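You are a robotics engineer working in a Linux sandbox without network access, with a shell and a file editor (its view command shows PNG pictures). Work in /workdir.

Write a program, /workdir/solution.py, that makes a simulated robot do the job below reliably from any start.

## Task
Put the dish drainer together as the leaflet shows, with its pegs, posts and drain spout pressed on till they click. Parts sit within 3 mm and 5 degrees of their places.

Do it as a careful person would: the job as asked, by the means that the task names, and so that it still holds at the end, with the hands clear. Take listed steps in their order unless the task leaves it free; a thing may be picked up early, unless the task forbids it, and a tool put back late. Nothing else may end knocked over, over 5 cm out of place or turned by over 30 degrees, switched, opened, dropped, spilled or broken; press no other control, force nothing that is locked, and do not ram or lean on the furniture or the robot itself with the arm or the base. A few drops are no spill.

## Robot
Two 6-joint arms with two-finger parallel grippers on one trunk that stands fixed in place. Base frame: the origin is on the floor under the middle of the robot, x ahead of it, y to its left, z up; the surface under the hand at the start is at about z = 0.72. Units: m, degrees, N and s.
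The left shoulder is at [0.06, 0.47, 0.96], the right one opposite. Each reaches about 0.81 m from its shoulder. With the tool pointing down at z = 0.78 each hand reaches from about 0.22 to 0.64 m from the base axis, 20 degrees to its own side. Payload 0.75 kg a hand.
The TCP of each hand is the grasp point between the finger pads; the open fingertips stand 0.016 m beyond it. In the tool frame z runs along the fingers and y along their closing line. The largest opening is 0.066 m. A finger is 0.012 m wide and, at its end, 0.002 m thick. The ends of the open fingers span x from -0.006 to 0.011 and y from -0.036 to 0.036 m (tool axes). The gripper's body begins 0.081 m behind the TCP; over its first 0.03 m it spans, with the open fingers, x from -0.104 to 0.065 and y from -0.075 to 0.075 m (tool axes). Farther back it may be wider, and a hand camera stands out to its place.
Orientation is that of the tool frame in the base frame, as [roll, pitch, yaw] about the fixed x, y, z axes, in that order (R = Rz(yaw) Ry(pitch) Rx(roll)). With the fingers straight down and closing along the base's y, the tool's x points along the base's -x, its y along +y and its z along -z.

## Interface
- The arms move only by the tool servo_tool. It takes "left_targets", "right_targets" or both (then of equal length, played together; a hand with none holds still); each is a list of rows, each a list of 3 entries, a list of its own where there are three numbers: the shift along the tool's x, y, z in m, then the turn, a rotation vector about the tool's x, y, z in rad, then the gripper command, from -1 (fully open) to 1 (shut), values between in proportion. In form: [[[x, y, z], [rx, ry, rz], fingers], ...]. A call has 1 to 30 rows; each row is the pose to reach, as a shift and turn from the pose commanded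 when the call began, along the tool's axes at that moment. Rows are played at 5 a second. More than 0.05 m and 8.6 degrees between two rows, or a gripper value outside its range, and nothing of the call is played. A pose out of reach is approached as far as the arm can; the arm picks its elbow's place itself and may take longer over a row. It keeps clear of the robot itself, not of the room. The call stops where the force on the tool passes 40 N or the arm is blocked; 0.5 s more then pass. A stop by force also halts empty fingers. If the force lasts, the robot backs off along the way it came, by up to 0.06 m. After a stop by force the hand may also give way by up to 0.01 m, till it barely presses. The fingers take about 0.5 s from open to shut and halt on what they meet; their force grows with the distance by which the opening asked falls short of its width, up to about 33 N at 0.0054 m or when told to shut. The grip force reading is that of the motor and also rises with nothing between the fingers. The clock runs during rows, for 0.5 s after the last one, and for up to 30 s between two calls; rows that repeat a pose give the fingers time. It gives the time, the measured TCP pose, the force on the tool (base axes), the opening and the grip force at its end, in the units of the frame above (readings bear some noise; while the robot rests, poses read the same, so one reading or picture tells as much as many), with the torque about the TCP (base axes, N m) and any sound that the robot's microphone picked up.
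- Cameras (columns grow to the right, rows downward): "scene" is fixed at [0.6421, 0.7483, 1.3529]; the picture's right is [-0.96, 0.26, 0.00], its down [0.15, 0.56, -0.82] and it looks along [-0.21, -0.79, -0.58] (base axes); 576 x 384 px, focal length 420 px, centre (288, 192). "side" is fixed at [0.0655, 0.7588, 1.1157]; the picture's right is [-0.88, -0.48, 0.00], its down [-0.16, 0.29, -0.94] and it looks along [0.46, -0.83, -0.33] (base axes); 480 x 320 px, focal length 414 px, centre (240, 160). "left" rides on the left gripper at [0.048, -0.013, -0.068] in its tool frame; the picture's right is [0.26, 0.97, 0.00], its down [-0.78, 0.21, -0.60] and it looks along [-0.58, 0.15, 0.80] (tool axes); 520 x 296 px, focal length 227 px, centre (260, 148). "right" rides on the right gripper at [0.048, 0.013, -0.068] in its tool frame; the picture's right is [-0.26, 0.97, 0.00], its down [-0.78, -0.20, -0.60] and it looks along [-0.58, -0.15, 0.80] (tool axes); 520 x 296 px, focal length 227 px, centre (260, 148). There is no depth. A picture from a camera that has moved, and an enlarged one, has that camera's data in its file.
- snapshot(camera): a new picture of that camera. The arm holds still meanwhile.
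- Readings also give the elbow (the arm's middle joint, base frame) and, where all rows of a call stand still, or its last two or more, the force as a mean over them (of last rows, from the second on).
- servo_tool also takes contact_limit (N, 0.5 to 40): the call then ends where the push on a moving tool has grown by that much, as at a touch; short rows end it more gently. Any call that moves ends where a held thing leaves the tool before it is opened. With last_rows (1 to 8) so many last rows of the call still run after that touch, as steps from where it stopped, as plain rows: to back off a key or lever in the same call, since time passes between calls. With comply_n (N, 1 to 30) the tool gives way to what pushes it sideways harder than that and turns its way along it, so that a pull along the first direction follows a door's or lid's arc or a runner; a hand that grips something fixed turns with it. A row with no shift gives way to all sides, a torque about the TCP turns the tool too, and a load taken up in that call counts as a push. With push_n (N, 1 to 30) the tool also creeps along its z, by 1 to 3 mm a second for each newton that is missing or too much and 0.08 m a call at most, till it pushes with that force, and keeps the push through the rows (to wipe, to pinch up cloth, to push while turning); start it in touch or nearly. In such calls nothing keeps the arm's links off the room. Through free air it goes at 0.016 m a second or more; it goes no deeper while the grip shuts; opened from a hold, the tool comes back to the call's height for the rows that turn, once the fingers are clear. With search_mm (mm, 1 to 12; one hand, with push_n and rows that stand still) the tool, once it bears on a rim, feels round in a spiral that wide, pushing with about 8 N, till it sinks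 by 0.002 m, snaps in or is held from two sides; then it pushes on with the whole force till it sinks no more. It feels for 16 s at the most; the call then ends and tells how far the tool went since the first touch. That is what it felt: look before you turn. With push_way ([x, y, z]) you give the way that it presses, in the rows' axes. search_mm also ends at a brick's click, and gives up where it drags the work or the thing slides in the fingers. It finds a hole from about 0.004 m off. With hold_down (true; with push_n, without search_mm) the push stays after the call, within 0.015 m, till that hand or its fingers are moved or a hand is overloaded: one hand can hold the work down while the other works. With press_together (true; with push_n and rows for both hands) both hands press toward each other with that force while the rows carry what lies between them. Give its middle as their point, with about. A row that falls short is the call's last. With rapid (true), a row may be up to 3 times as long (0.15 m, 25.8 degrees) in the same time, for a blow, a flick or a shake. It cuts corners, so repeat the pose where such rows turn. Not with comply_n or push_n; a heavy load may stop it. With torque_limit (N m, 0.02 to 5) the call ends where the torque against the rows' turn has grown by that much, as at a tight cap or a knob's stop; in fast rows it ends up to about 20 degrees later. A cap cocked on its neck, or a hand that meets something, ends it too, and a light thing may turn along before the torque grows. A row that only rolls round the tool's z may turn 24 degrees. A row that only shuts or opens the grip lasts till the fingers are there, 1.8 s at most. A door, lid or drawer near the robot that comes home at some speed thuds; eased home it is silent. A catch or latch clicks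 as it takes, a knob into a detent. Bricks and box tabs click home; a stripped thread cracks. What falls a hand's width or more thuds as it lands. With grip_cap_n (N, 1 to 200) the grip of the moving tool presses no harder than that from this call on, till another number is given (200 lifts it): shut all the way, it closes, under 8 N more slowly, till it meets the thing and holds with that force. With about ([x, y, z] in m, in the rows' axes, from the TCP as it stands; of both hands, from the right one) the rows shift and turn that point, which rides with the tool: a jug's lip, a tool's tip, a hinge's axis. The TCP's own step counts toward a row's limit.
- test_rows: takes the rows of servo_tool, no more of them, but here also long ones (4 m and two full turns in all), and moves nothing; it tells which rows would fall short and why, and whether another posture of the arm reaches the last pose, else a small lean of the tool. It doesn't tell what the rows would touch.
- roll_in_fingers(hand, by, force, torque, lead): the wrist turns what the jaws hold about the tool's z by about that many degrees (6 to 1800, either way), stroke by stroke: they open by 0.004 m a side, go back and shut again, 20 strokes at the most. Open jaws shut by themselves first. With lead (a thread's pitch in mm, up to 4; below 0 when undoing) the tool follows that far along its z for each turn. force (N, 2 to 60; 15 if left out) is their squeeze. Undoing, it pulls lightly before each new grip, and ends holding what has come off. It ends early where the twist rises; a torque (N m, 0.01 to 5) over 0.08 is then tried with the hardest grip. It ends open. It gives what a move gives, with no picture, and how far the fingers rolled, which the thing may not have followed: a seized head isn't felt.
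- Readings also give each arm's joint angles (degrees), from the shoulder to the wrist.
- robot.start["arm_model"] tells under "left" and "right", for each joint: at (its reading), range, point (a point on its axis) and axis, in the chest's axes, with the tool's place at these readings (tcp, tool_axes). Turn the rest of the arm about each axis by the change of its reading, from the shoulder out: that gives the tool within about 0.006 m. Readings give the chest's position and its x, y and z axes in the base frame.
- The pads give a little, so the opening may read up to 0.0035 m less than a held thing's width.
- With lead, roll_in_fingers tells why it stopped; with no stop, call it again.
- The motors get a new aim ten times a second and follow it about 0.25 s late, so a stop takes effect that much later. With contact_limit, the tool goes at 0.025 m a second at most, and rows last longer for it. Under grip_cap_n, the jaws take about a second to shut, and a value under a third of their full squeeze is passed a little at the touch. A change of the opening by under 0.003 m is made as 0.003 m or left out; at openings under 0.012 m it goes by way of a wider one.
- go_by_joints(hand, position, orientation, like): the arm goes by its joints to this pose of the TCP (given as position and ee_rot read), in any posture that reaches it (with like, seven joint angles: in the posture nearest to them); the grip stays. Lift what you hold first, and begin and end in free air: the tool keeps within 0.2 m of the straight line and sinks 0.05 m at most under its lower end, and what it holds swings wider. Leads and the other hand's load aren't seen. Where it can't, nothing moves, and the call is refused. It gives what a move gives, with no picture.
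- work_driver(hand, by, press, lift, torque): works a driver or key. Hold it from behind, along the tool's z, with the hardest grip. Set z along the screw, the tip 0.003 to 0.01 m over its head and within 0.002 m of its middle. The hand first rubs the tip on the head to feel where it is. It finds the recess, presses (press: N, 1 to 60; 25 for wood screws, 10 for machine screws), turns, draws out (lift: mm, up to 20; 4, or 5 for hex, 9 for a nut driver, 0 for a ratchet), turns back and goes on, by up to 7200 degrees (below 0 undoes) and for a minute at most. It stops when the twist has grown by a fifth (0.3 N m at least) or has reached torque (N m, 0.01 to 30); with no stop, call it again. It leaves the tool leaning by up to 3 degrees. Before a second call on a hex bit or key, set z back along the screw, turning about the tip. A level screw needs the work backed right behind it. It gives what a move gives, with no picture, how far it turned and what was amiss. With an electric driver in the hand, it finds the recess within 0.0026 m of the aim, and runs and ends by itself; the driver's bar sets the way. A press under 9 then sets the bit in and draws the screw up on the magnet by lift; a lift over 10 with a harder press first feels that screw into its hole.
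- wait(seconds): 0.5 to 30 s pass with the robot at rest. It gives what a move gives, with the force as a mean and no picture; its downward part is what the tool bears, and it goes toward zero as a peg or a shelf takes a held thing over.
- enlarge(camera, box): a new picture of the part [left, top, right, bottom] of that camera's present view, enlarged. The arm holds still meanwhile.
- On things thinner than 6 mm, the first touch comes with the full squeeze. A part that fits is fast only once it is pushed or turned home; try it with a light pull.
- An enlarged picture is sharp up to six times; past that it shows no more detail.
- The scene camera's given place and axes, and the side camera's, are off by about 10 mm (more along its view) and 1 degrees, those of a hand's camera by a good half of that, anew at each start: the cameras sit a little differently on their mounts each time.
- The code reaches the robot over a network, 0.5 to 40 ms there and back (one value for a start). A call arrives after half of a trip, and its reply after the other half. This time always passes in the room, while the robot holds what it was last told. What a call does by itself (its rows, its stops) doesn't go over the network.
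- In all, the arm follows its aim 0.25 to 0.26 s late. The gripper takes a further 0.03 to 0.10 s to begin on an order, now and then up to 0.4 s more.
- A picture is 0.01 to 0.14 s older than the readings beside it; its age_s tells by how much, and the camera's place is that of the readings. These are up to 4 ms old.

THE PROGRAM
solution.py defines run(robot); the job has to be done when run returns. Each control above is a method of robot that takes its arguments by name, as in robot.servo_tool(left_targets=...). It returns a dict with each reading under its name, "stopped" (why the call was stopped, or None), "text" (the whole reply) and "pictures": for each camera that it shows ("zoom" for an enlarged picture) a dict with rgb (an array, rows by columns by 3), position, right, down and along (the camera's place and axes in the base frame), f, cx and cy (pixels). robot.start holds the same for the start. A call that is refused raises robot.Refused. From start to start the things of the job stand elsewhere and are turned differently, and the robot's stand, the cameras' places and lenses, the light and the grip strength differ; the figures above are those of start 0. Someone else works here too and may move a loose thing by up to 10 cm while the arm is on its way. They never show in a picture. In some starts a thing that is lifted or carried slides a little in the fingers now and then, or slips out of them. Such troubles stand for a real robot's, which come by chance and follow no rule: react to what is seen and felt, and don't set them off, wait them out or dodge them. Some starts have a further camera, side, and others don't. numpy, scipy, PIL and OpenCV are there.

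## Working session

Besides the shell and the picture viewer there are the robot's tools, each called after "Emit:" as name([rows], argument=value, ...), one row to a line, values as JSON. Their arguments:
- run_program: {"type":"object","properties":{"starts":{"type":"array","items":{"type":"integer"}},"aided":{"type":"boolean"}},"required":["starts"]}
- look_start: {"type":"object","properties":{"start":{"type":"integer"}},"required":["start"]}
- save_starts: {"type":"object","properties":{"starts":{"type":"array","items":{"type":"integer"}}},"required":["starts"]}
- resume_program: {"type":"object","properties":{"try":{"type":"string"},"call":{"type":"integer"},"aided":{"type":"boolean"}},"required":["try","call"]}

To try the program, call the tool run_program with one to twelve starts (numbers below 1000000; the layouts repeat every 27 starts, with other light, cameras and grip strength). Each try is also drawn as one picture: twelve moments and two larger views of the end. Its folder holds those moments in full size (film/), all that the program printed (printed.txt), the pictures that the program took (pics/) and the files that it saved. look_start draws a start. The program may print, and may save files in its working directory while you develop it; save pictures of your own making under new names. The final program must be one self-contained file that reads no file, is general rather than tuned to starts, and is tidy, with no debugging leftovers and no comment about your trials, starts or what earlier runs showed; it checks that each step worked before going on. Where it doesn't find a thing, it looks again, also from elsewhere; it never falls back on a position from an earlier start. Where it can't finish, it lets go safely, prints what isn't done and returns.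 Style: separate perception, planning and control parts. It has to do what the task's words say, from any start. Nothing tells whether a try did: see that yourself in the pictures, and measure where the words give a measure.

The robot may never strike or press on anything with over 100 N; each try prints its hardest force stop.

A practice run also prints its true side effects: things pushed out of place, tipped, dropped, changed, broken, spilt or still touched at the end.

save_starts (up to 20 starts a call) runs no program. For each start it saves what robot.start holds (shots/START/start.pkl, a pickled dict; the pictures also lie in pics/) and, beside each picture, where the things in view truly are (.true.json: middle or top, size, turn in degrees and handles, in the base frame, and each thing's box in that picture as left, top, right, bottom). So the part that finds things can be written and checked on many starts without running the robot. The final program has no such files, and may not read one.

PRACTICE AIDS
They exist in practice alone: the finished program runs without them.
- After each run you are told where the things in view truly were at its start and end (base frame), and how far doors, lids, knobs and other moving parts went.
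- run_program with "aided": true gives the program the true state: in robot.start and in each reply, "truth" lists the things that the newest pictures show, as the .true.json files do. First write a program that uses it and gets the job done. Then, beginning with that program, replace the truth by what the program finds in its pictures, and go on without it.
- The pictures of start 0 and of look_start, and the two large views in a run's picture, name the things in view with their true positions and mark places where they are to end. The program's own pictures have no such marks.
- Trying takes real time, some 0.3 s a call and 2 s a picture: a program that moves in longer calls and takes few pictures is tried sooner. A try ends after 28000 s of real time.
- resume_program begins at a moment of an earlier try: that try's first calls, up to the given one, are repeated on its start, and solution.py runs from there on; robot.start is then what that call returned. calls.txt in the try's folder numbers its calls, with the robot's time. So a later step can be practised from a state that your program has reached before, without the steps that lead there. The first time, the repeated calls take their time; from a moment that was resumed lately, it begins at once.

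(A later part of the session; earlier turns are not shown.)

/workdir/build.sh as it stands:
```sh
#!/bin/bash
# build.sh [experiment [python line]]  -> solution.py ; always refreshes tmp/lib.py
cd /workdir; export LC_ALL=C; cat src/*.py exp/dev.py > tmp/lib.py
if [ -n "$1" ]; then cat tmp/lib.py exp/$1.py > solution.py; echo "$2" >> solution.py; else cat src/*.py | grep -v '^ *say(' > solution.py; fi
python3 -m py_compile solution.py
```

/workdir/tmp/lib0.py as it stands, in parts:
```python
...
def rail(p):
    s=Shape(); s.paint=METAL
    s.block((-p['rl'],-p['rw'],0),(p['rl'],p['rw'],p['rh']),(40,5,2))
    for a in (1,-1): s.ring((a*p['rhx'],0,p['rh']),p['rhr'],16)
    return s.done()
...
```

Emit:
run_program(starts=[216,244,273,302,330,359,389,418,450,479,508,539])

```text
start 216: the program ran to its end; ended at 1571 s after 2046 calls; force stops 0; side effects: none; picture: runs/044_start216/film.png
truly, at the start (base frame, m): plate hoop middle [0.54, 0.28, 0.775], turned -90.0 degrees; plate hoop middle [0.54, 0.248, 0.775], turned -90.0 degrees; plate hoop middle [0.54, 0.216, 0.775], turned -90.0 degrees; plate hoop middle [0.54, 0.184, 0.775], turned -90.0 degrees; cutlery cup middle [0.423, 0.39, 0.757], turned 16.0 degrees; orange divider middle [0.4, 0.28, 0.774], turned -90.0 degrees; side rail middle [0.341, -0.214, 0.726], turned -87.0 degrees; side rail middle [0.637, -0.077, 0.726], turned -93.0 degrees; yellow tumbler peg middle [0.534, -0.318, 0.778], turned -90.0 degrees; yellow tumbler peg middle [0.534, -0.37, 0.778], turned -90.0 degrees; yellow tumbler peg middle [0.534, -0.422, 0.778], turned -90.0 degrees; white corner post middle [0.586, -0.292, 0.772], turned -90.0 degrees; white corner post middle [0.586, -0.344, 0.772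], turned -90.0 degrees; white corner post middle [0.586, -0.396, 0.772], turned -90.0 degrees; white corner post middle [0.586, -0.448, 0.772], turned -90.0 degrees; grey drain spout middle [0.469, -0.248, 0.73], turned -5.0 degrees
truly, at the end (base frame, m): plate hoop middle [0.491, -0.034, 0.783], turned -90.0 degrees; plate hoop middle [0.491, -0.001, 0.783], turned -90.0 degrees; plate hoop middle [0.491, 0.03, 0.783], turned -90.0 degrees; plate hoop middle [0.491, 0.062, 0.783], turned -90.0 degrees; cutlery cup middle [0.526, -0.157, 0.773], turned 90.0 degrees; orange divider middle [0.526, -0.157, 0.786], turned -90.0 degrees; side rail middle [0.581, -0.047, 0.831], turned -90.0 degrees; side rail middle [0.402, -0.047, 0.831], turned -90.0 degrees; yellow tumbler peg middle [0.531, -0.081, 0.791], turned 1.0 degrees; yellow tumbler peg middle [0.451, -0.081, 0.791], turned -75.0 degrees; yellow tumbler peg middle [0.452, -0.155, 0.791], turned -104.0 degrees; white corner post middle [0.581, 0.098, 0.798], turned -105.0 degrees; white corner post middle [0.401, 0.097, 0.798], turned -162.0 degrees; white corner post middle [0.582, -0.192, 0.798], turned -151.0 degrees; white corner post middle [0.402, -0.193, 0.798], turned 75.0 degrees; grey drain spout middle [0.447, -0.237, 0.743], turned -180.0 degrees
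The drainer is put together.

start 244: the program ran to its end; ended at 1564 s after 1931 calls; force stops 2, the hardest at 42 N; side effects: none; picture: runs/044_start244/film.png
truly, at the start (base frame, m): plate hoop middle [0.44, 0.43, 0.775], turned -90.0 degrees; plate hoop middle [0.44, 0.398, 0.775], turned -90.0 degrees; plate hoop middle [0.44, 0.366, 0.775], turned -90.0 degrees; plate hoop middle [0.44, 0.334, 0.775], turned -90.0 degrees; cutlery cup middle [0.443, 0.529, 0.757], turned -126.0 degrees; orange divider middle [0.3, 0.43, 0.774], turned -90.0 degrees; side rail middle [0.245, 0.116, 0.726], turned -90.0 degrees; side rail middle [0.528, -0.068, 0.726], turned 91.0 degrees; yellow tumbler peg middle [0.434, -0.168, 0.778], turned -90.0 degrees; yellow tumbler peg middle [0.434, -0.22, 0.778], turned -90.0 degrees; yellow tumbler peg middle [0.434, -0.272, 0.778], turned -90.0 degrees; white corner post middle [0.486, -0.142, 0.772], turned -90.0 degrees; white corner post middle [0.486, -0.194, 0.772], turned -90.0 degrees; white corner post middle [0.486, -0.246, 0.772], turned -90.0 degrees; white corner post middle [0.486, -0.298, 0.772], turned -90.0 degrees; grey drain spout middle [0.593, -0.156, 0.73], turned 37.0 degrees
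truly, at the end (base frame, m): plate hoop middle [0.396, 0.209, 0.783], turned -91.0 degrees; plate hoop middle [0.396, 0.176, 0.783], turned 89.0 degrees; plate hoop middle [0.395, 0.144, 0.783], turned -91.0 degrees; plate hoop middle [0.394, 0.112, 0.783], turned -91.0 degrees; cutlery cup middle [0.426, -0.012, 0.773], turned -91.0 degrees; orange divider middle [0.426, -0.012, 0.786], turned 89.0 degrees; side rail middle [0.304, 0.099, 0.831], turned -91.0 degrees; side rail middle [0.484, 0.097, 0.831], turned 89.0 degrees; yellow tumbler peg middle [0.434, 0.064, 0.791], turned -90.0 degrees; yellow tumbler peg middle [0.354, 0.065, 0.791], turned -150.0 degrees; yellow tumbler peg middle [0.352, -0.009, 0.791], turned -91.0 degrees; white corner post middle [0.486, 0.242, 0.798], turned -154.0 degrees; white corner post middle [0.306, 0.245, 0.798], turned -135.0 degrees; white corner post middle [0.482, -0.048, 0.798], turned -169.0 degrees; white corner post middle [0.302, -0.045, 0.798], turned 74.0 degrees; grey drain spout middle [0.346, -0.09, 0.743], turned 179.0 degrees
Trying again: stopped in row 1 (left hand): the force on the tool passed its limit at 42 N (the readings are from after the stop); the commanded pose is now the measured one
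Trying again: stopped in row 1 (left hand): the force on the tool passed its limit at 40 N (the readings are from after the stop); the commanded pose is now the measured one
The drainer is put together.

start 273: the program ran to its end; ended at 1513 s after 1951 calls; force stops 0; side effects: none; picture: runs/044_start273/film.png
truly, at the start (base frame, m): plate hoop middle [0.49, 0.33, 0.775], turned -90.0 degrees; plate hoop middle [0.49, 0.298, 0.775], turned -90.0 degrees; plate hoop middle [0.49, 0.266, 0.775], turned -90.0 degrees; plate hoop middle [0.49, 0.234, 0.775], turned -90.0 degrees; cutlery cup middle [0.59, 0.285, 0.757], turned -110.0 degrees; orange divider middle [0.35, 0.33, 0.774], turned -90.0 degrees; side rail middle [0.295, -0.047, 0.726], turned -94.0 degrees; side rail middle [0.597, -0.02, 0.726], turned -92.0 degrees; yellow tumbler peg middle [0.484, -0.268, 0.778], turned -90.0 degrees; yellow tumbler peg middle [0.484, -0.32, 0.778], turned -90.0 degrees; yellow tumbler peg middle [0.484, -0.372, 0.778], turned -90.0 degrees; white corner post middle [0.536, -0.242, 0.772], turned -90.0 degrees; white corner post middle [0.536, -0.294, 0.772], turned -90.0 degrees; white corner post middle [0.536, -0.346, 0.772], turned -90.0 degrees; white corner post middle [0.536, -0.398, 0.772], turned -90.0 degrees; grey drain spout middle [0.356, -0.36, 0.73], turned -108.0 degrees
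truly, at the end (base frame, m): plate hoop middle [0.44, 0.112, 0.783], turned -90.0 degrees; plate hoop middle [0.44, 0.082, 0.783], turned 90.0 degrees; plate hoop middle [0.441, 0.049, 0.783], turned 90.0 degrees; plate hoop middle [0.441, 0.016, 0.783], turned 90.0 degrees; cutlery cup middle [0.475, -0.107, 0.773], turned 90.0 degrees; orange divider middle [0.475, -0.107, 0.786], turned -90.0 degrees; side rail middle [0.53, 0.003, 0.831], turned -90.0 degrees; side rail middle [0.351, 0.003, 0.831], turned -89.0 degrees; yellow tumbler peg middle [0.481, -0.031, 0.791], turned -135.0 degrees; yellow tumbler peg middle [0.401, -0.032, 0.791], turned -59.0 degrees; yellow tumbler peg middle [0.402, -0.106, 0.791], turned 180.0 degrees; white corner post middle [0.53, 0.148, 0.798], turned -90.0 degrees; white corner post middle [0.35, 0.147, 0.798], turned -90.0 degrees; white corner post middle [0.532, -0.142, 0.798], turned -130.0 degrees; white corner post middle [0.352, -0.143, 0.798], turned -104.0 degrees; grey drain spout middle [0.397, -0.187, 0.743], turned -180.0 degrees
Trying again: out of the left arm's reach
The drainer is put together.

start 302: the program ran to its end; ended at 1370 s after 1771 calls; force stops 0; side effects: none; picture: runs/044_start302/film.png
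truly, at the start (base frame, m): plate hoop middle [0.49, 0.38, 0.775], turned -90.0 degrees; plate hoop middle [0.49, 0.348, 0.775], turned -90.0 degrees; plate hoop middle [0.49, 0.316, 0.775], turned -90.0 degrees; plate hoop middle [0.49, 0.284, 0.775], turned -90.0 degrees; cutlery cup middle [0.473, 0.445, 0.757], turned 92.0 degrees; orange divider middle [0.35, 0.38, 0.774], turned -90.0 degrees; side rail middle [0.294, 0.123, 0.726], turned -88.0 degrees; side rail middle [0.613, 0.049, 0.726], turned -83.0 degrees; yellow tumbler peg middle [0.484, -0.218, 0.778], turned -90.0 degrees; yellow tumbler peg middle [0.484, -0.27, 0.778], turned -90.0 degrees; yellow tumbler peg middle [0.484, -0.322, 0.778], turned -90.0 degrees; white corner post middle [0.536, -0.192, 0.772], turned -90.0 degrees; white corner post middle [0.536, -0.244, 0.772], turned -90.0 degrees; white corner post middle [0.536, -0.296, 0.772], turned -90.0 degrees; white corner post middle [0.536, -0.348, 0.772], turned -90.0 degrees; grey drain spout middle [0.472, -0.15, 0.73], turned -167.0 degrees
truly, at the end (base frame, m): plate hoop middle [0.442, 0.168, 0.783], turned -91.0 degrees; plate hoop middle [0.441, 0.136, 0.783], turned 89.0 degrees; plate hoop middle [0.44, 0.104, 0.783], turned 89.0 degrees; plate hoop middle [0.44, 0.073, 0.783], turned 88.0 degrees; cutlery cup middle [0.47, -0.052, 0.773], turned -91.0 degrees; orange divider middle [0.471, -0.052, 0.786], turned 89.0 degrees; side rail middle [0.529, 0.057, 0.831], turned 89.0 degrees; side rail middle [0.349, 0.061, 0.831], turned -91.0 degrees; yellow tumbler peg middle [0.479, 0.024, 0.791], turned -122.0 degrees; yellow tumbler peg middle [0.399, 0.026, 0.791], turned -121.0 degrees; yellow tumbler peg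 middle [0.397, -0.048, 0.791], turned 89.0 degrees; white corner post middle [0.353, 0.206, 0.798], turned -106.0 degrees; white corner post middle [0.526, -0.088, 0.798], turned -122.0 degrees; white corner post middle [0.346, -0.084, 0.798], turned -62.0 degrees; white corner post middle [0.533, 0.202, 0.798], turned -121.0 degrees; grey drain spout middle [0.39, -0.129, 0.743], turned 179.0 degrees
Trying again: the rail isn't where it was
The drainer is put together.

start 330: the program ran to its end; ended at 1340 s after 1721 calls; force stops 0; side effects: none; picture: runs/044_start330/film.png
truly, at the start (base frame, m): plate hoop middle [0.44, 0.38, 0.775], turned -90.0 degrees; plate hoop middle [0.44, 0.348, 0.775], turned -90.0 degrees; plate hoop middle [0.44, 0.316, 0.775], turned -90.0 degrees; plate hoop middle [0.44, 0.284, 0.775], turned -90.0 degrees; cutlery cup middle [0.309, 0.275, 0.757], turned 65.0 degrees; orange divider middle [0.3, 0.38, 0.774], turned -90.0 degrees; side rail middle [0.236, -0.006, 0.726], turned -96.0 degrees; side rail middle [0.537, 0.073, 0.726], turned -91.0 degrees; yellow tumbler peg middle [0.434, -0.218, 0.778], turned -90.0 degrees; yellow tumbler peg middle [0.434, -0.27, 0.778], turned -90.0 degrees; yellow tumbler peg middle [0.434, -0.322, 0.778], turned -90.0 degrees; white corner post middle [0.486, -0.192, 0.772], turned -90.0 degrees; white corner post middle [0.486, -0.244, 0.772], turned -90.0 degrees; white corner post middle [0.486, -0.296, 0.772], turned -90.0 degrees; white corner post middle [0.486, -0.348, 0.772], turned -90.0 degrees; grey drain spout middle [0.396, -0.378, 0.73], turned -108.0 degrees
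truly, at the end (base frame, m): plate hoop middle [0.412, 0.15, 0.783], turned -93.0 degrees; plate hoop middle [0.41, 0.118, 0.783], turned -93.0 degrees; plate hoop middle [0.409, 0.086, 0.783], turned -93.0 degrees; plate hoop middle [0.407, 0.054, 0.783], turned -93.0 degrees; cutlery cup middle [0.434, -0.072, 0.773], turned 87.0 degrees; orange divider middle [0.433, -0.072, 0.786], turned 87.0 degrees; side rail middle [0.316, 0.045, 0.831], turned -93.0 degrees; side rail middle [0.495, 0.036, 0.831], turned -93.0 degrees; yellow tumbler peg middle [0.444, 0.004, 0.791], turned -107.0 degrees; yellow tumbler peg middle [0.364, 0.008, 0.791], turned 102.0 degrees; yellow tumbler peg middle [0.36, -0.066, 0.791], turned 103.0 degrees; white corner post middle [0.504, 0.18, 0.798], turned -154.0 degrees; white corner post middle [0.324, 0.19, 0.798], turned -93.0 degrees; white corner post middle [0.488, -0.11, 0.798], turned 87.0 degrees; white corner post middle [0.308, -0.1, 0.798], turned -123.0 degrees; grey drain spout middle [0.351, -0.146, 0.743], turned 177.0 degrees
The drainer is put together.

start 359: the program ran to its end; ended at 1490 s after 1982 calls; force stops 0; side effects: none; picture: runs/044_start359/film.png
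truly, at the start (base frame, m): plate hoop middle [0.44, 0.28, 0.775], turned -90.0 degrees; plate hoop middle [0.44, 0.248, 0.775], turned -90.0 degrees; plate hoop middle [0.44, 0.216, 0.775], turned -90.0 degrees; plate hoop middle [0.44, 0.184, 0.775], turned -90.0 degrees; cutlery cup middle [0.324, 0.184, 0.757], turned -45.0 degrees; orange divider middle [0.3, 0.28, 0.774], turned -90.0 degrees; side rail middle [0.229, -0.109, 0.726], turned -91.0 degrees; side rail middle [0.531, -0.088, 0.726], turned -92.0 degrees; yellow tumbler peg middle [0.434, -0.318, 0.778], turned -90.0 degrees; yellow tumbler peg middle [0.434, -0.37, 0.778], turned -90.0 degrees; yellow tumbler peg middle [0.434, -0.422, 0.778], turned -90.0 degrees; white corner post middle [0.486, -0.292, 0.772], turned -90.0 degrees; white corner post middle [0.486, -0.344, 0.772], turned -90.0 degrees; white corner post middle [0.486, -0.396, 0.772], turned -90.0 degrees; white corner post middle [0.486, -0.448, 0.772], turned -90.0 degrees; grey drain spout middle [0.347, -0.384, 0.73], turned -107.0 degrees
truly, at the end (base frame, m): plate hoop middle [0.389, 0.061, 0.783], turned -90.0 degrees; plate hoop middle [0.389, 0.029, 0.783], turned -90.0 degrees; plate hoop middle [0.389, -0.003, 0.783], turned 90.0 degrees; plate hoop middle [0.39, -0.036, 0.783], turned 90.0 degrees; cutlery cup middle [0.425, -0.159, 0.773], turned 90.0 degrees; orange divider middle [0.425, -0.158, 0.786], turned -90.0 degrees; side rail middle [0.3, -0.05, 0.831], turned -90.0 degrees; side rail middle [0.479, -0.049, 0.831], turned -90.0 degrees; yellow tumbler peg middle [0.43, -0.083, 0.791], turned -180.0 degrees; yellow tumbler peg middle [0.35, -0.083, 0.791], turned 0.0 degrees; yellow tumbler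 peg middle [0.35, -0.157, 0.791], turned 90.0 degrees; white corner post middle [0.479, 0.096, 0.798], turned -120.0 degrees; white corner post middle [0.299, 0.095, 0.798], turned -122.0 degrees; white corner post middle [0.481, -0.194, 0.798], turned -134.0 degrees; white corner post middle [0.301, -0.195, 0.798], turned -105.0 degrees; grey drain spout middle [0.346, -0.239, 0.743], turned -180.0 degrees
The drainer is put together.

start 389: the program ran to its end; ended at 1538 s after 1833 calls; force stops 0; side effects: none; picture: runs/044_start389/film.png
truly, at the start (base frame, m): plate hoop middle [0.44, 0.43, 0.775], turned -90.0 degrees; plate hoop middle [0.44, 0.398, 0.775], turned -90.0 degrees; plate hoop middle [0.44, 0.366, 0.775], turned -90.0 degrees; plate hoop middle [0.44, 0.334, 0.775], turned -90.0 degrees; cutlery cup middle [0.232, 0.369, 0.757], turned 17.0 degrees; orange divider middle [0.3, 0.43, 0.774], turned -90.0 degrees; side rail middle [0.247, 0.029, 0.726], turned -89.0 degrees; side rail middle [0.534, -0.204, 0.726], turned 92.0 degrees; yellow tumbler peg middle [0.434, -0.168, 0.778], turned -90.0 degrees; yellow tumbler peg middle [0.434, -0.22, 0.778], turned -90.0 degrees; yellow tumbler peg middle [0.434, -0.272, 0.778], turned -90.0 degrees; white corner post middle [0.486, -0.142, 0.772], turned -90.0 degrees; white corner post middle [0.486, -0.194, 0.772], turned -90.0 degrees; white corner post middle [0.486, -0.246, 0.772], turned -90.0 degrees; white corner post middle [0.486, -0.298, 0.772], turned -90.0 degrees; grey drain spout middle [0.271, -0.173, 0.73], turned -53.0 degrees
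truly, at the end (base frame, m): plate hoop middle [0.39, 0.15, 0.783], turned -91.0 degrees; plate hoop middle [0.39, 0.214, 0.783], turned -90.0 degrees; plate hoop middle [0.39, 0.182, 0.783], turned 89.0 degrees; plate hoop middle [0.389, 0.117, 0.783], turned -91.0 degrees; cutlery cup middle [0.422, -0.006, 0.773], turned 89.0 degrees; orange divider middle [0.423, -0.007, 0.786], turned 89.0 degrees; side rail middle [0.299, 0.106, 0.831], turned -91.0 degrees; side rail middle [0.479, 0.103, 0.831], turned 89.0 degrees; yellow tumbler peg middle [0.429, 0.069, 0.791], turned -166.0 degrees; yellow tumbler peg middle [0.349, 0.07, 0.791], turned -76.0 degrees; yellow tumbler peg middle [0.348, -0.004, 0.791], turned -31.0 degrees; white corner post middle [0.481, 0.248, 0.798], turned 30.0 degrees; white corner post middle [0.301, 0.25, 0.798], turned -119.0 degrees; white corner post middle [0.478, -0.042, 0.798], turned 152.0 degrees; white corner post middle [0.298, -0.04, 0.798], turned 105.0 degrees; grey drain spout middle [0.342, -0.085, 0.743], turned -1.0 degrees
The drainer is put together.

start 418: the program ran to its end; ended at 1503 s after 1799 calls; force stops 0; side effects: none; picture: runs/044_start418/film.png
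truly, at the start (base frame, m): plate hoop middle [0.49, 0.33, 0.775], turned -90.0 degrees; plate hoop middle [0.49, 0.298, 0.775], turned -90.0 degrees; plate hoop middle [0.49, 0.266, 0.775], turned -90.0 degrees; plate hoop middle [0.49, 0.234, 0.775], turned -90.0 degrees; cutlery cup middle [0.357, 0.421, 0.757], turned 164.0 degrees; orange divider middle [0.35, 0.33, 0.774], turned -90.0 degrees; side rail middle [0.295, 0.039, 0.726], turned -85.0 degrees; side rail middle [0.586, -0.071, 0.726], turned -90.0 degrees; yellow tumbler peg middle [0.484, -0.268, 0.778], turned -90.0 degrees; yellow tumbler peg middle [0.484, -0.32, 0.778], turned -90.0 degrees; yellow tumbler peg middle [0.484, -0.372, 0.778], turned -90.0 degrees; white corner post middle [0.536, -0.242, 0.772], turned -90.0 degrees; white corner post middle [0.536, -0.294, 0.772], turned -90.0 degrees; white corner post middle [0.536, -0.346, 0.772], turned -90.0 degrees; white corner post middle [0.536, -0.398, 0.772], turned -90.0 degrees; grey drain spout middle [0.659, -0.213, 0.73], turned 55.0 degrees
truly, at the end (base frame, m): plate hoop middle [0.44, 0.112, 0.783], turned -90.0 degrees; plate hoop middle [0.44, 0.08, 0.783], turned 90.0 degrees; plate hoop middle [0.439, 0.048, 0.783], turned 90.0 degrees; plate hoop middle [0.44, 0.016, 0.783], turned 90.0 degrees; cutlery cup middle [0.474, -0.109, 0.773], turned -90.0 degrees; orange divider middle [0.474, -0.108, 0.786], turned -90.0 degrees; side rail middle [0.349, 0.003, 0.831], turned 90.0 degrees; side rail middle [0.53, 0.002, 0.831], turned -90.0 degrees; yellow tumbler peg middle [0.479, -0.032, 0.791], turned -120.0 degrees; yellow tumbler peg middle [0.399, -0.032, 0.791], turned -105.0 degrees; yellow tumbler peg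 middle [0.399, -0.106, 0.791], turned -30.0 degrees; white corner post middle [0.35, 0.147, 0.798], turned -92.0 degrees; white corner post middle [0.53, 0.147, 0.798], turned -104.0 degrees; white corner post middle [0.529, -0.143, 0.798], turned 91.0 degrees; white corner post middle [0.349, -0.143, 0.798], turned -135.0 degrees; grey drain spout middle [0.394, -0.187, 0.743], turned 180.0 degrees
Trying again: the rail isn't where it was
The drainer is put together.

start 450: the program ran to its end; ended at 1468 s after 1930 calls; force stops 0; side effects: none; picture: runs/044_start450/film.png
truly, at the start (base frame, m): plate hoop middle [0.54, 0.38, 0.775], turned -90.0 degrees; plate hoop middle [0.54, 0.348, 0.775], turned -90.0 degrees; plate hoop middle [0.54, 0.316, 0.775], turned -90.0 degrees; plate hoop middle [0.54, 0.284, 0.775], turned -90.0 degrees; cutlery cup middle [0.333, 0.289, 0.757], turned -173.0 degrees; orange divider middle [0.4, 0.38, 0.774], turned -90.0 degrees; side rail middle [0.318, 0.077, 0.726], turned -83.0 degrees; side rail middle [0.642, 0.081, 0.726], turned -89.0 degrees; yellow tumbler peg middle [0.534, -0.218, 0.778], turned -90.0 degrees; yellow tumbler peg middle [0.534, -0.27, 0.778], turned -90.0 degrees; yellow tumbler peg middle [0.534, -0.322, 0.778], turned -90.0 degrees; white corner post middle [0.586, -0.192, 0.772], turned -90.0 degrees; white corner post middle [0.586, -0.244, 0.772], turned -90.0 degrees; white corner post middle [0.586, -0.296, 0.772], turned -90.0 degrees; white corner post middle [0.586, -0.348, 0.772], turned -90.0 degrees; grey drain spout middle [0.679, -0.299, 0.73], turned -49.0 degrees
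truly, at the end (base frame, m): plate hoop middle [0.492, 0.168, 0.783], turned -91.0 degrees; plate hoop middle [0.492, 0.136, 0.783], turned -91.0 degrees; plate hoop middle [0.491, 0.104, 0.783], turned 89.0 degrees; plate hoop middle [0.49, 0.072, 0.783], turned 89.0 degrees; cutlery cup middle [0.523, -0.052, 0.773], turned -91.0 degrees; orange divider middle [0.522, -0.052, 0.786], turned -91.0 degrees; side rail middle [0.58, 0.057, 0.831], turned -91.0 degrees; side rail middle [0.4, 0.06, 0.831], turned -91.0 degrees; yellow tumbler peg middle [0.53, 0.024, 0.791], turned -126.0 degrees; yellow tumbler peg middle [0.45, 0.025, 0.791], turned -179.0 degrees; yellow tumbler peg middle [0.448, -0.049, 0.791], turned 179.0 degrees; white corner post middle [0.583, 0.202, 0.798], turned -76.0 degrees; white corner post middle [0.578, -0.088, 0.798], turned -151.0 degrees; white corner post middle [0.403, 0.205, 0.798], turned -106.0 degrees; white corner post middle [0.398, -0.085, 0.798], turned -9.0 degrees; grey drain spout middle [0.442, -0.13, 0.743], turned -1.0 degrees
Letting go of the peg in its seat: out of the right arm's reach
Trying again: the peg isn't where it was
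The drainer is put together.

start 479: the program ran to its end; ended at 1403 s after 1657 calls; force stops 0; side effects: none; picture: runs/044_start479/film.png
truly, at the start (base frame, m): plate hoop middle [0.49, 0.33, 0.775], turned -90.0 degrees; plate hoop middle [0.49, 0.298, 0.775], turned -90.0 degrees; plate hoop middle [0.49, 0.266, 0.775], turned -90.0 degrees; plate hoop middle [0.49, 0.234, 0.775], turned -90.0 degrees; cutlery cup middle [0.382, 0.243, 0.757], turned -68.0 degrees; orange divider middle [0.35, 0.33, 0.774], turned -90.0 degrees; side rail middle [0.294, 0.014, 0.726], turned 85.0 degrees; side rail middle [0.577, -0.066, 0.726], turned -92.0 degrees; yellow tumbler peg middle [0.484, -0.268, 0.778], turned -90.0 degrees; yellow tumbler peg middle [0.484, -0.32, 0.778], turned -90.0 degrees; yellow tumbler peg middle [0.484, -0.372, 0.778], turned -90.0 degrees; white corner post middle [0.536, -0.242, 0.772], turned -90.0 degrees; white corner post middle [0.536, -0.294, 0.772], turned -90.0 degrees; white corner post middle [0.536, -0.346, 0.772], turned -90.0 degrees; white corner post middle [0.536, -0.398, 0.772], turned -90.0 degrees; grey drain spout middle [0.704, -0.34, 0.73], turned -44.0 degrees
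truly, at the end (base frame, m): plate hoop middle [0.44, 0.111, 0.783], turned -90.0 degrees; plate hoop middle [0.441, 0.079, 0.783], turned 90.0 degrees; plate hoop middle [0.441, 0.047, 0.783], turned 90.0 degrees; plate hoop middle [0.441, 0.015, 0.783], turned 90.0 degrees; cutlery cup middle [0.475, -0.109, 0.773], turned -90.0 degrees; orange divider middle [0.475, -0.109, 0.786], turned -90.0 degrees; side rail middle [0.532, 0.002, 0.831], turned 90.0 degrees; side rail middle [0.351, 0.001, 0.831], turned -90.0 degrees; yellow tumbler peg middle [0.482, -0.033, 0.791], turned -135.0 degrees; yellow tumbler peg middle [0.402, -0.033, 0.791], turned -15.0 degrees; yellow tumbler peg middle [0.402, -0.107, 0.791], turned -15.0 degrees; white corner post middle [0.531, 0.146, 0.798], turned -75.0 degrees; white corner post middle [0.351, 0.146, 0.798], turned -91.0 degrees; white corner post middle [0.532, -0.144, 0.798], turned 120.0 degrees; white corner post middle [0.352, -0.144, 0.798], turned 0.0 degrees; grey drain spout middle [0.397, -0.188, 0.743], turned -180.0 degrees
The drainer is put together.

start 508: the program ran to its end; ended at 1486 s after 1835 calls; force stops 0; side effects: none; picture: runs/044_start508/film.png
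truly, at the start (base frame, m): plate hoop middle [0.49, 0.33, 0.775], turned -90.0 degrees; plate hoop middle [0.49, 0.298, 0.775], turned -90.0 degrees; plate hoop middle [0.49, 0.266, 0.775], turned -90.0 degrees; plate hoop middle [0.49, 0.234, 0.775], turned -90.0 degrees; cutlery cup middle [0.32, 0.221, 0.757], turned -53.0 degrees; orange divider middle [0.35, 0.33, 0.774], turned -90.0 degrees; side rail middle [0.283, 0.006, 0.726], turned -88.0 degrees; side rail middle [0.603, 0.058, 0.726], turned -81.0 degrees; yellow tumbler peg middle [0.484, -0.268, 0.778], turned -90.0 degrees; yellow tumbler peg middle [0.484, -0.32, 0.778], turned -90.0 degrees; yellow tumbler peg middle [0.484, -0.372, 0.778], turned -90.0 degrees; white corner post middle [0.536, -0.242, 0.772], turned -90.0 degrees; white corner post middle [0.536, -0.294, 0.772], turned -90.0 degrees; white corner post middle [0.536, -0.346, 0.772], turned -90.0 degrees; white corner post middle [0.536, -0.398, 0.772], turned -90.0 degrees; grey drain spout middle [0.591, -0.2, 0.73], turned -106.0 degrees
truly, at the end (base frame, m): plate hoop middle [0.44, 0.112, 0.783], turned -90.0 degrees; plate hoop middle [0.44, 0.08, 0.783], turned 90.0 degrees; plate hoop middle [0.44, 0.047, 0.783], turned 90.0 degrees; plate hoop middle [0.439, 0.016, 0.783], turned 90.0 degrees; cutlery cup middle [0.474, -0.108, 0.773], turned -90.0 degrees; orange divider middle [0.474, -0.107, 0.786], turned -90.0 degrees; side rail middle [0.53, 0.002, 0.831], turned -90.0 degrees; side rail middle [0.35, 0.001, 0.831], turned -90.0 degrees; yellow tumbler peg middle [0.48, -0.032, 0.791], turned -76.0 degrees; yellow tumbler peg middle [0.4, -0.032, 0.791], turned -165.0 degrees; yellow tumbler peg middle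 [0.4, -0.106, 0.791], turned -60.0 degrees; white corner post middle [0.53, 0.147, 0.798], turned -75.0 degrees; white corner post middle [0.35, 0.147, 0.798], turned -93.0 degrees; white corner post middle [0.53, -0.143, 0.798], turned -105.0 degrees; white corner post middle [0.35, -0.143, 0.798], turned 178.0 degrees; grey drain spout middle [0.395, -0.187, 0.743], turned -180.0 degrees
The drainer is put together.

start 539: the program ran to its end; ended at 1432 s after 1697 calls; force stops 0; side effects: none; picture: runs/044_start539/film.png
truly, at the start (base frame, m): plate hoop middle [0.54, 0.23, 0.775], turned -90.0 degrees; plate hoop middle [0.54, 0.198, 0.775], turned -90.0 degrees; plate hoop middle [0.54, 0.166, 0.775], turned -90.0 degrees; plate hoop middle [0.54, 0.134, 0.775], turned -90.0 degrees; cutlery cup middle [0.409, 0.122, 0.757], turned 94.0 degrees; orange divider middle [0.4, 0.23, 0.774], turned -90.0 degrees; side rail middle [0.342, -0.235, 0.726], turned 95.0 degrees; side rail middle [0.644, -0.14, 0.726], turned -88.0 degrees; yellow tumbler peg middle [0.534, -0.368, 0.778], turned -90.0 degrees; yellow tumbler peg middle [0.534, -0.42, 0.778], turned -90.0 degrees; yellow tumbler peg middle [0.534, -0.472, 0.778], turned -90.0 degrees; white corner post middle [0.586, -0.342, 0.772], turned -90.0 degrees; white corner post middle [0.586, -0.394, 0.772], turned -90.0 degrees; white corner post middle [0.586, -0.446, 0.772], turned -90.0 degrees; white corner post middle [0.586, -0.498, 0.772], turned -90.0 degrees; grey drain spout middle [0.522, -0.298, 0.73], turned 10.0 degrees
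truly, at the end (base frame, m): plate hoop middle [0.488, -0.085, 0.783], turned -91.0 degrees; plate hoop middle [0.488, -0.053, 0.783], turned -91.0 degrees; plate hoop middle [0.488, -0.021, 0.783], turned -91.0 degrees; plate hoop middle [0.489, 0.011, 0.783], turned -91.0 degrees; cutlery cup middle [0.521, -0.209, 0.773], turned 90.0 degrees; orange divider middle [0.521, -0.21, 0.786], turned -90.0 degrees; side rail middle [0.579, -0.099, 0.831], turned -91.0 degrees; side rail middle [0.397, -0.097, 0.831], turned -91.0 degrees; yellow tumbler peg middle [0.527, -0.133, 0.791], turned -90.0 degrees; yellow tumbler peg middle [0.447, -0.132, 0.791], turned -91.0 degrees; yellow tumbler peg middle [0.447, -0.206, 0.791], turned 180.0 degrees; white corner post middle [0.579, 0.045, 0.798], turned -107.0 degrees; white corner post middle [0.399, 0.047, 0.798], turned -123.0 degrees; white corner post middle [0.576, -0.245, 0.798], turned -61.0 degrees; white corner post middle [0.396, -0.243, 0.798], turned -90.0 degrees; grey drain spout middle [0.441, -0.287, 0.743], turned 179.0 degrees
The drainer is put together.
```

```bash
cd /workdir; ls runs/044_start244 runs/044_start244/film | tr '\n' ' '; echo; grep -v -E "(enlarge|servo_tool|wait)$" runs/044_start244/calls.txt | head; grep -v -E "(enlarge|servo_tool|wait)$" runs/044_start450/calls.txt | head -5; ls runs/044_start244/pics | tail -5; ls runs/044_start244/pics | grep -c true; df -h /workdir | tail -1
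```

```text
runs/044_start244: calls.txt film film.png pics printed.txt solution.py  runs/044_start244/film: 00_0s.png 01_48s.png 02_96s.png 03_165s.png 04_264s.png 05_364s.png 06_560s.png 07_742s.png 08_914s.png 09_1129s.png 10_1321s.png 11_1564s.png 
1 0.8 s go_by_joints
2 1.5 s go_by_joints
1713 1403.2 s go_by_joints
1741 1424.4 s go_by_joints
1779 1458.0 s go_by_joints
1 0.8 s go_by_joints
2 1.5 s go_by_joints
995_zoom.png
996_zoom.json
996_zoom.png
997_zoom.json
997_zoom.png
0
/dev/vda        252G   27G   55G  33% /
```

View /workdir/runs/044_start244/film.png

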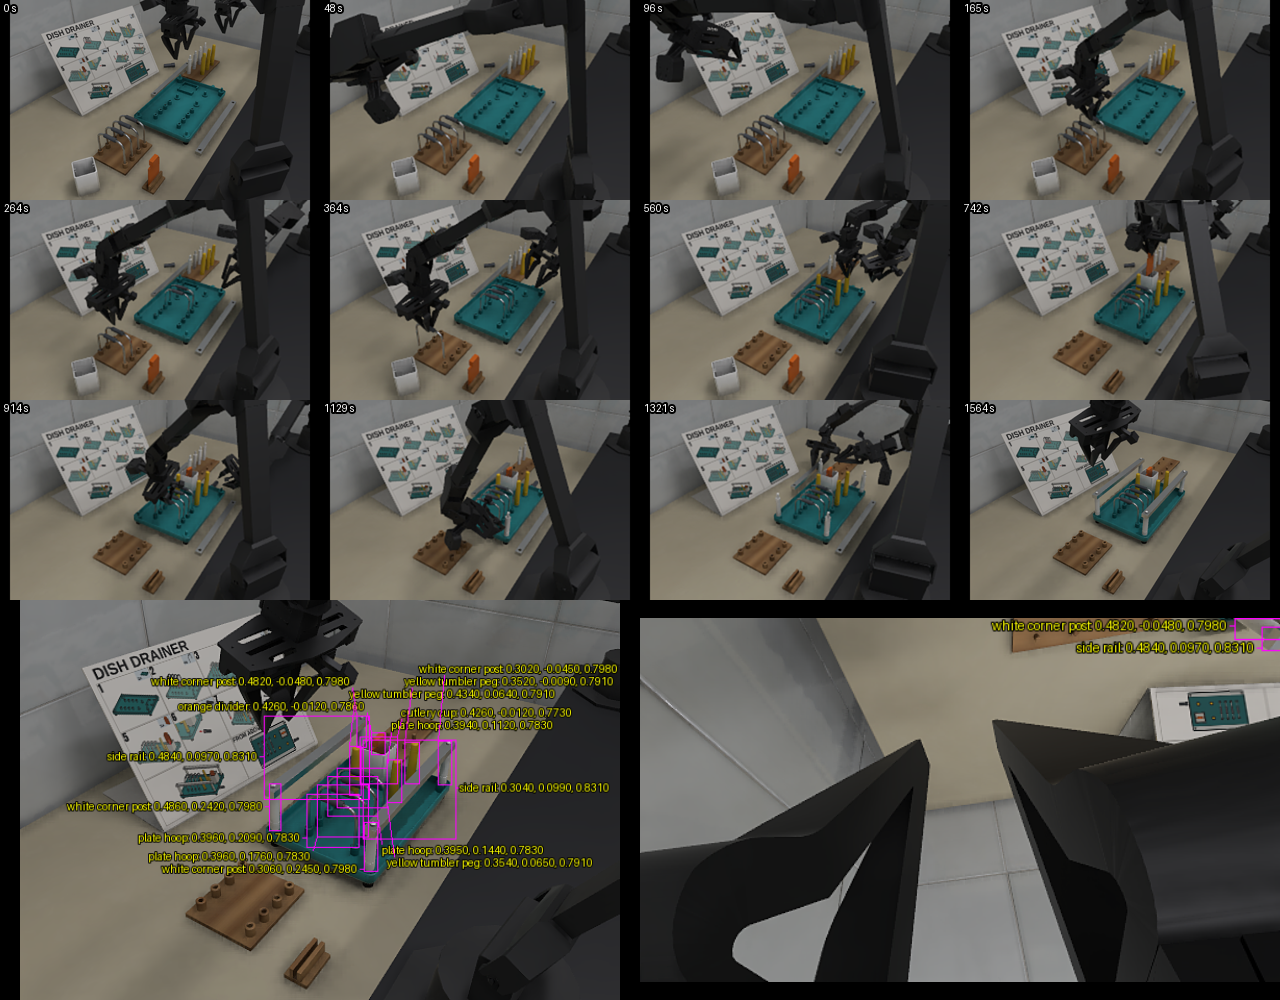

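```bash
cd /workdir; sed -n '1668,1785p' runs/044_start244/calls.txt | awk '{printf "%s:%s:%s ", $1,$2,substr($4,1,3)} END{print ""}'; ls runs/044_start244/pics | grep png | sort -n | awk -F_ '$1>=1670 && $1<=1745' | tr '\n' ' '
```

```text
1668:1346.5:enl 1669:1346.5:enl 1670:1346.6:enl 1671:1346.6:enl 1672:1348.0:ser 1673:1349.2:ser 1674:1350.3:ser 1675:1351.4:ser 1676:1353.3:ser 1677:1354.5:ser 1678:1355.6:ser 1679:1355.6:enl 1680:1355.7:enl 1681:1355.7:enl 1682:1355.7:enl 1683:1356.4:enl 1684:1356.4:enl 1685:1356.5:enl 1686:1356.5:enl 1687:1373.7:ser 1688:1379.6:ser 1689:1379.7:enl 1690:1379.7:enl 1691:1379.7:enl 1692:1379.7:enl 1693:1381.2:ser 1694:1381.2:enl 1695:1382.9:ser 1696:1383.6:ser 1697:1384.3:ser 1698:1385.1:ser 1699:1385.8:ser 1700:1386.5:ser 1701:1387.8:ser 1702:1389.0:ser 1703:1390.1:ser 1704:1391.3:ser 1705:1391.3:enl 1706:1391.3:enl 1707:1391.4:enl 1708:1391.9:enl 1709:1392.0:enl 1710:1392.3:enl 1711:1392.3:enl 1712:1402.5:ser 1713:1403.2:go_ 1714:1403.2:enl 1715:1403.3:enl 1716:1403.3:enl 1717:1403.3:enl 1718:1404.9:ser 1719:1406.0:ser 1720:1406.8:ser 1721:1406.8:enl 1722:1408.4:ser 1723:1409.2:ser 1724:1409.9:ser 1725:1410.6:ser 1726:1411.3:ser 1727:1412.1:ser 1728:1413.4:ser 1729:1414.1:ser 1730:1415.4:ser 1731:1416.5:ser 1732:1417.6:ser 1733:1417.7:enl 1734:1417.7:enl 1735:1417.7:enl 1736:1418.4:enl 1737:1418.4:enl 1738:1418.8:enl 1739:1418.8:enl 1740:1423.7:ser 1741:1424.4:go_ 1742:1424.4:enl 1743:1424.5:enl 1744:1425.0:enl 1745:1425.0:enl 1746:1426.7:ser 1747:1427.4:ser 1748:1428.1:ser 1749:1428.8:ser 1750:1428.8:enl 1751:1430.3:ser 1752:1431.4:ser 1753:1432.2:ser 1754:1432.9:ser 1755:1433.6:ser 1756:1434.4:ser 1757:1435.5:ser 1758:1436.2:ser 1759:1437.0:ser 1760:1437.7:ser 1761:1437.7:enl 1762:1437.7:enl 1763:1439.2:ser 1764:1440.5:ser 1765:1441.6:ser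 1766:1442.8:ser 1767:1444.7:ser 1768:1445.8:ser 1769:1447.0:ser 1770:1447.0:enl 1771:1447.0:enl 1772:1447.4:enl 1773:1447.5:enl 1774:1447.8:enl 1775:1448.2:enl 1776:1448.2:enl 1777:1448.2:enl 1778:1457.3:ser 1779:1458.0:go_ 1780:1458.0:enl 1781:1458.1:enl 1782:1458.1:enl 1783:1458.1:enl 1784:1459.6:ser 1785:1460.8:ser 
1670_zoom.png 1671_zoom.png 1675_zoom.png 1690_zoom.png 1691_zoom.png 1692_zoom.png 1697_zoom.png 1698_zoom.png 1699_zoom.png 1700_zoom.png 1701_zoom.png 1702_zoom.png 1703_zoom.png 1704_zoom.png 1706_zoom.png 1707_zoom.png 1708_zoom.png 1715_zoom.png 1716_zoom.png 1717_zoom.png 1728_zoom.png 1729_zoom.png 1730_zoom.png 1731_zoom.png 1739_zoom.png 1740_zoom.png 1741_zoom.png 1742_zoom.png 1743_zoom.png 1744_zoom.png 1745_zoom.png 
```

```bash
cd /workdir; p=runs/044_start244/pics; for n in 1690 1691 1692 1697 1698 1699 1700 1701 1702 1703 1704 1706 1707 1708 1715 1716 1717 1728 1729 1730 1731 1739 1740 1741 1742 1743 1744 1745; do echo -n "$n $(cut -c14-42 $p/${n}_zoom.json) | "; done; echo; grep -c enlarge runs/044_start244/calls.txt; ls $p | grep -c zoom.png; head -1704 runs/044_start244/calls.txt | grep -c enlarge; cat tmp/mont.py
```

```text
1690 [0.5386, -0.1073, 0.851], "ri | 1691 [0.0398, 0.8299, 1.33], "righ | 1692 [0.0779, 1.6301, 1.4947], "ri | 1697 [0.2666, 0.0424, 1.0309], "ri | 1698 [0.4864, 0.0606, 0.9513], "ri | 1699 [0.0398, 0.8299, 1.33], "righ | 1700 [0.0779, 1.6301, 1.4947], "ri | 1701 [0.2665, 0.0425, 1.0309], "ri | 1702 [0.4864, 0.0608, 0.9514], "ri | 1703 [0.0398, 0.8299, 1.33], "righ | 1704 [0.0779, 1.6301, 1.4947], "ri | 1706 [0.2664, 0.0425, 1.031], "rig | 1707 [0.0398, 0.8299, 1.33], "righ | 1708 [0.0779, 1.6301, 1.4947], "ri | 1715 [0.2662, 0.0426, 1.0311], "ri | 1716 [0.0398, 0.8299, 1.33], "righ | 1717 [0.0779, 1.6301, 1.4947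], "ri | 1728 [0.2658, 0.0426, 1.0313], "ri | 1729 [0.4893, 0.0601, 0.9205], "ri | 1730 [0.0398, 0.8299, 1.33], "righ | 1731 [0.0779, 1.6301, 1.4947], "ri | 1739 [0.2656, 0.0427, 1.0314], "ri | 1740 [0.4882, 0.0394, 0.9513], "ri | 1741 [0.0398, 0.8299, 1.33], "righ | 1742 [0.0779, 1.6301, 1.4947], "ri | 1743 [0.2656, 0.0427, 1.0313], "ri | 1744 [0.4882, 0.0395, 0.9516], "ri | 1745 [0.0398, 0.8299, 1.33], "righ | 
1066
1066
931
import cv2, numpy as np, sys
def mont(files, out, cols=3, scale=1.0):
    ims=[cv2.imread(f) if isinstance(f,str) else f for f in files]
    ims=[cv2.resize(i,None,fx=scale,fy=scale,interpolation=cv2.INTER_CUBIC if scale>1 else cv2.INTER_AREA) for i in ims]
    h=max(i.shape[0] for i in ims); w=max(i.shape[1] for i in ims)
    rows=(len(ims)+cols-1)//cols
    M=np.zeros((rows*h,cols*w,3),np.uint8)
    for k,i in enumerate(ims):
        M[k//cols*h:k//cols*h+i.shape[0],k%cols*w:k%cols*w+i.shape[1]]=i
        if isinstance(files[k],str):
            cv2.putText(M,files[k][-28:],(k%cols*w+3,k//cols*h+12),cv2.FONT_HERSHEY_SIMPLEX,0.4,(0,255,255),1)
    cv2.imwrite(out,M)
if __name__=='__main__':
    mont(sys.argv[4:],sys.argv[1],int(sys.argv[2]),float(sys.argv[3]))
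```

```bash
cd /workdir; p=runs/044_start244/pics; f=$(ls $p | grep zoom.png | sort -n | sed -n '927,935p' | sed "s#^#$p/#"); python3 tmp/mont.py tmp/m.png 3 0.85 $f; for x in $f; do cut -c1-150 ${x%.png}.json; echo; done
```

```text
{"position": [0.2572, 0.3606, 0.81], "right": [0.9147, 0.1528, -0.3741], "down": [0.4034, -0.4014, 0.8222], "along": [-0.0245, -0.903, -0.4289], "f": 

{"position": [0.4891, 0.0399, 0.955], "right": [0.9793, -0.1756, -0.1007], "down": [-0.1825, -0.9811, -0.0641], "along": [-0.0876, 0.0811, -0.9928], "

{"position": [0.0398, 0.8299, 1.33], "right": [-0.8499, -0.5269, 0.0], "down": [-0.3136, 0.5059, -0.8036], "along": [0.4234, -0.683, -0.5952], "f": 26

{"position": [0.0779, 1.6301, 1.4947], "right": [-0.9763, -0.2166, 0.0], "down": [-0.0884, 0.3983, -0.913], "along": [0.1977, -0.8913, -0.4079], "f": 

{"position": [0.2527, 0.3555, 0.7974], "right": [0.9104, 0.1575, -0.3827], "down": [0.4131, -0.4004, 0.8179], "along": [-0.0245, -0.9027, -0.4297], "f

{"position": [0.4895, 0.0403, 0.9628], "right": [0.9804, -0.1741, -0.0922], "down": [-0.1813, -0.9805, -0.0766], "along": [-0.0771, 0.0919, -0.9928], 

{"position": [0.0398, 0.8299, 1.33], "right": [-0.8499, -0.5269, 0.0], "down": [-0.3136, 0.5059, -0.8036], "along": [0.4234, -0.683, -0.5952], "f": 54

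{"position": [0.0779, 1.6301, 1.4947], "right": [-0.9763, -0.2166, 0.0], "down": [-0.0884, 0.3983, -0.913], "along": [0.1977, -0.8913, -0.4079], "f": 

{"position": [0.4896, 0.0403, 0.9631], "right": [0.9804, -0.1741, -0.0919], "down": [-0.1813, -0.9804, -0.077], "along": [-0.0767, 0.0922, -0.9928], "
```

View /workdir/tmp/m.png

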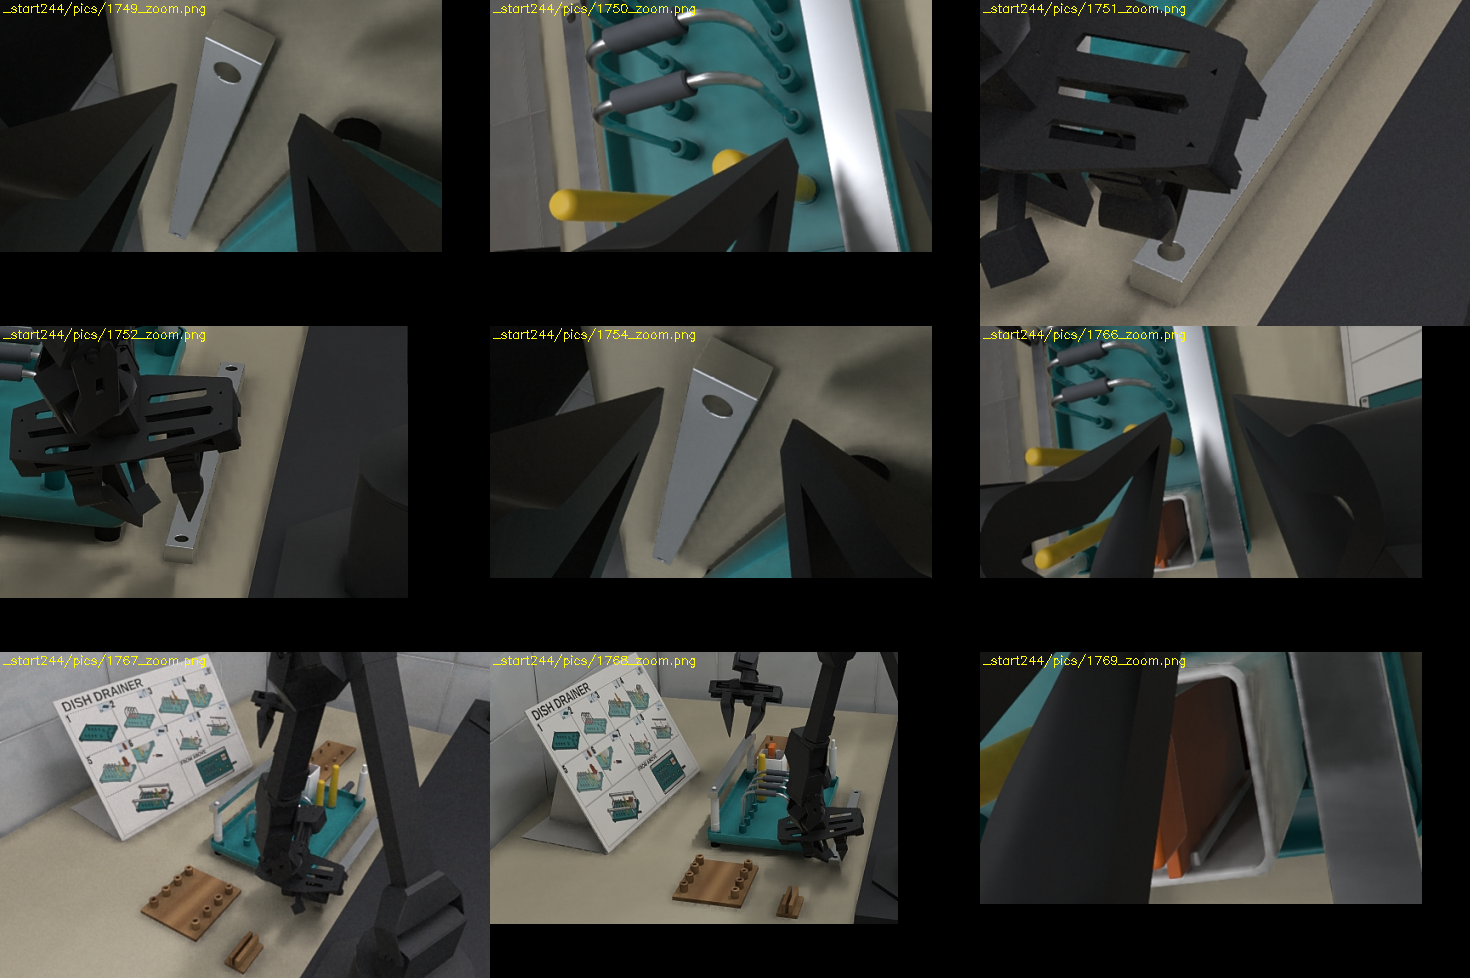

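```bash
cd /workdir
./build.sh main "MAXT=10"
```

```text
(no output)
```

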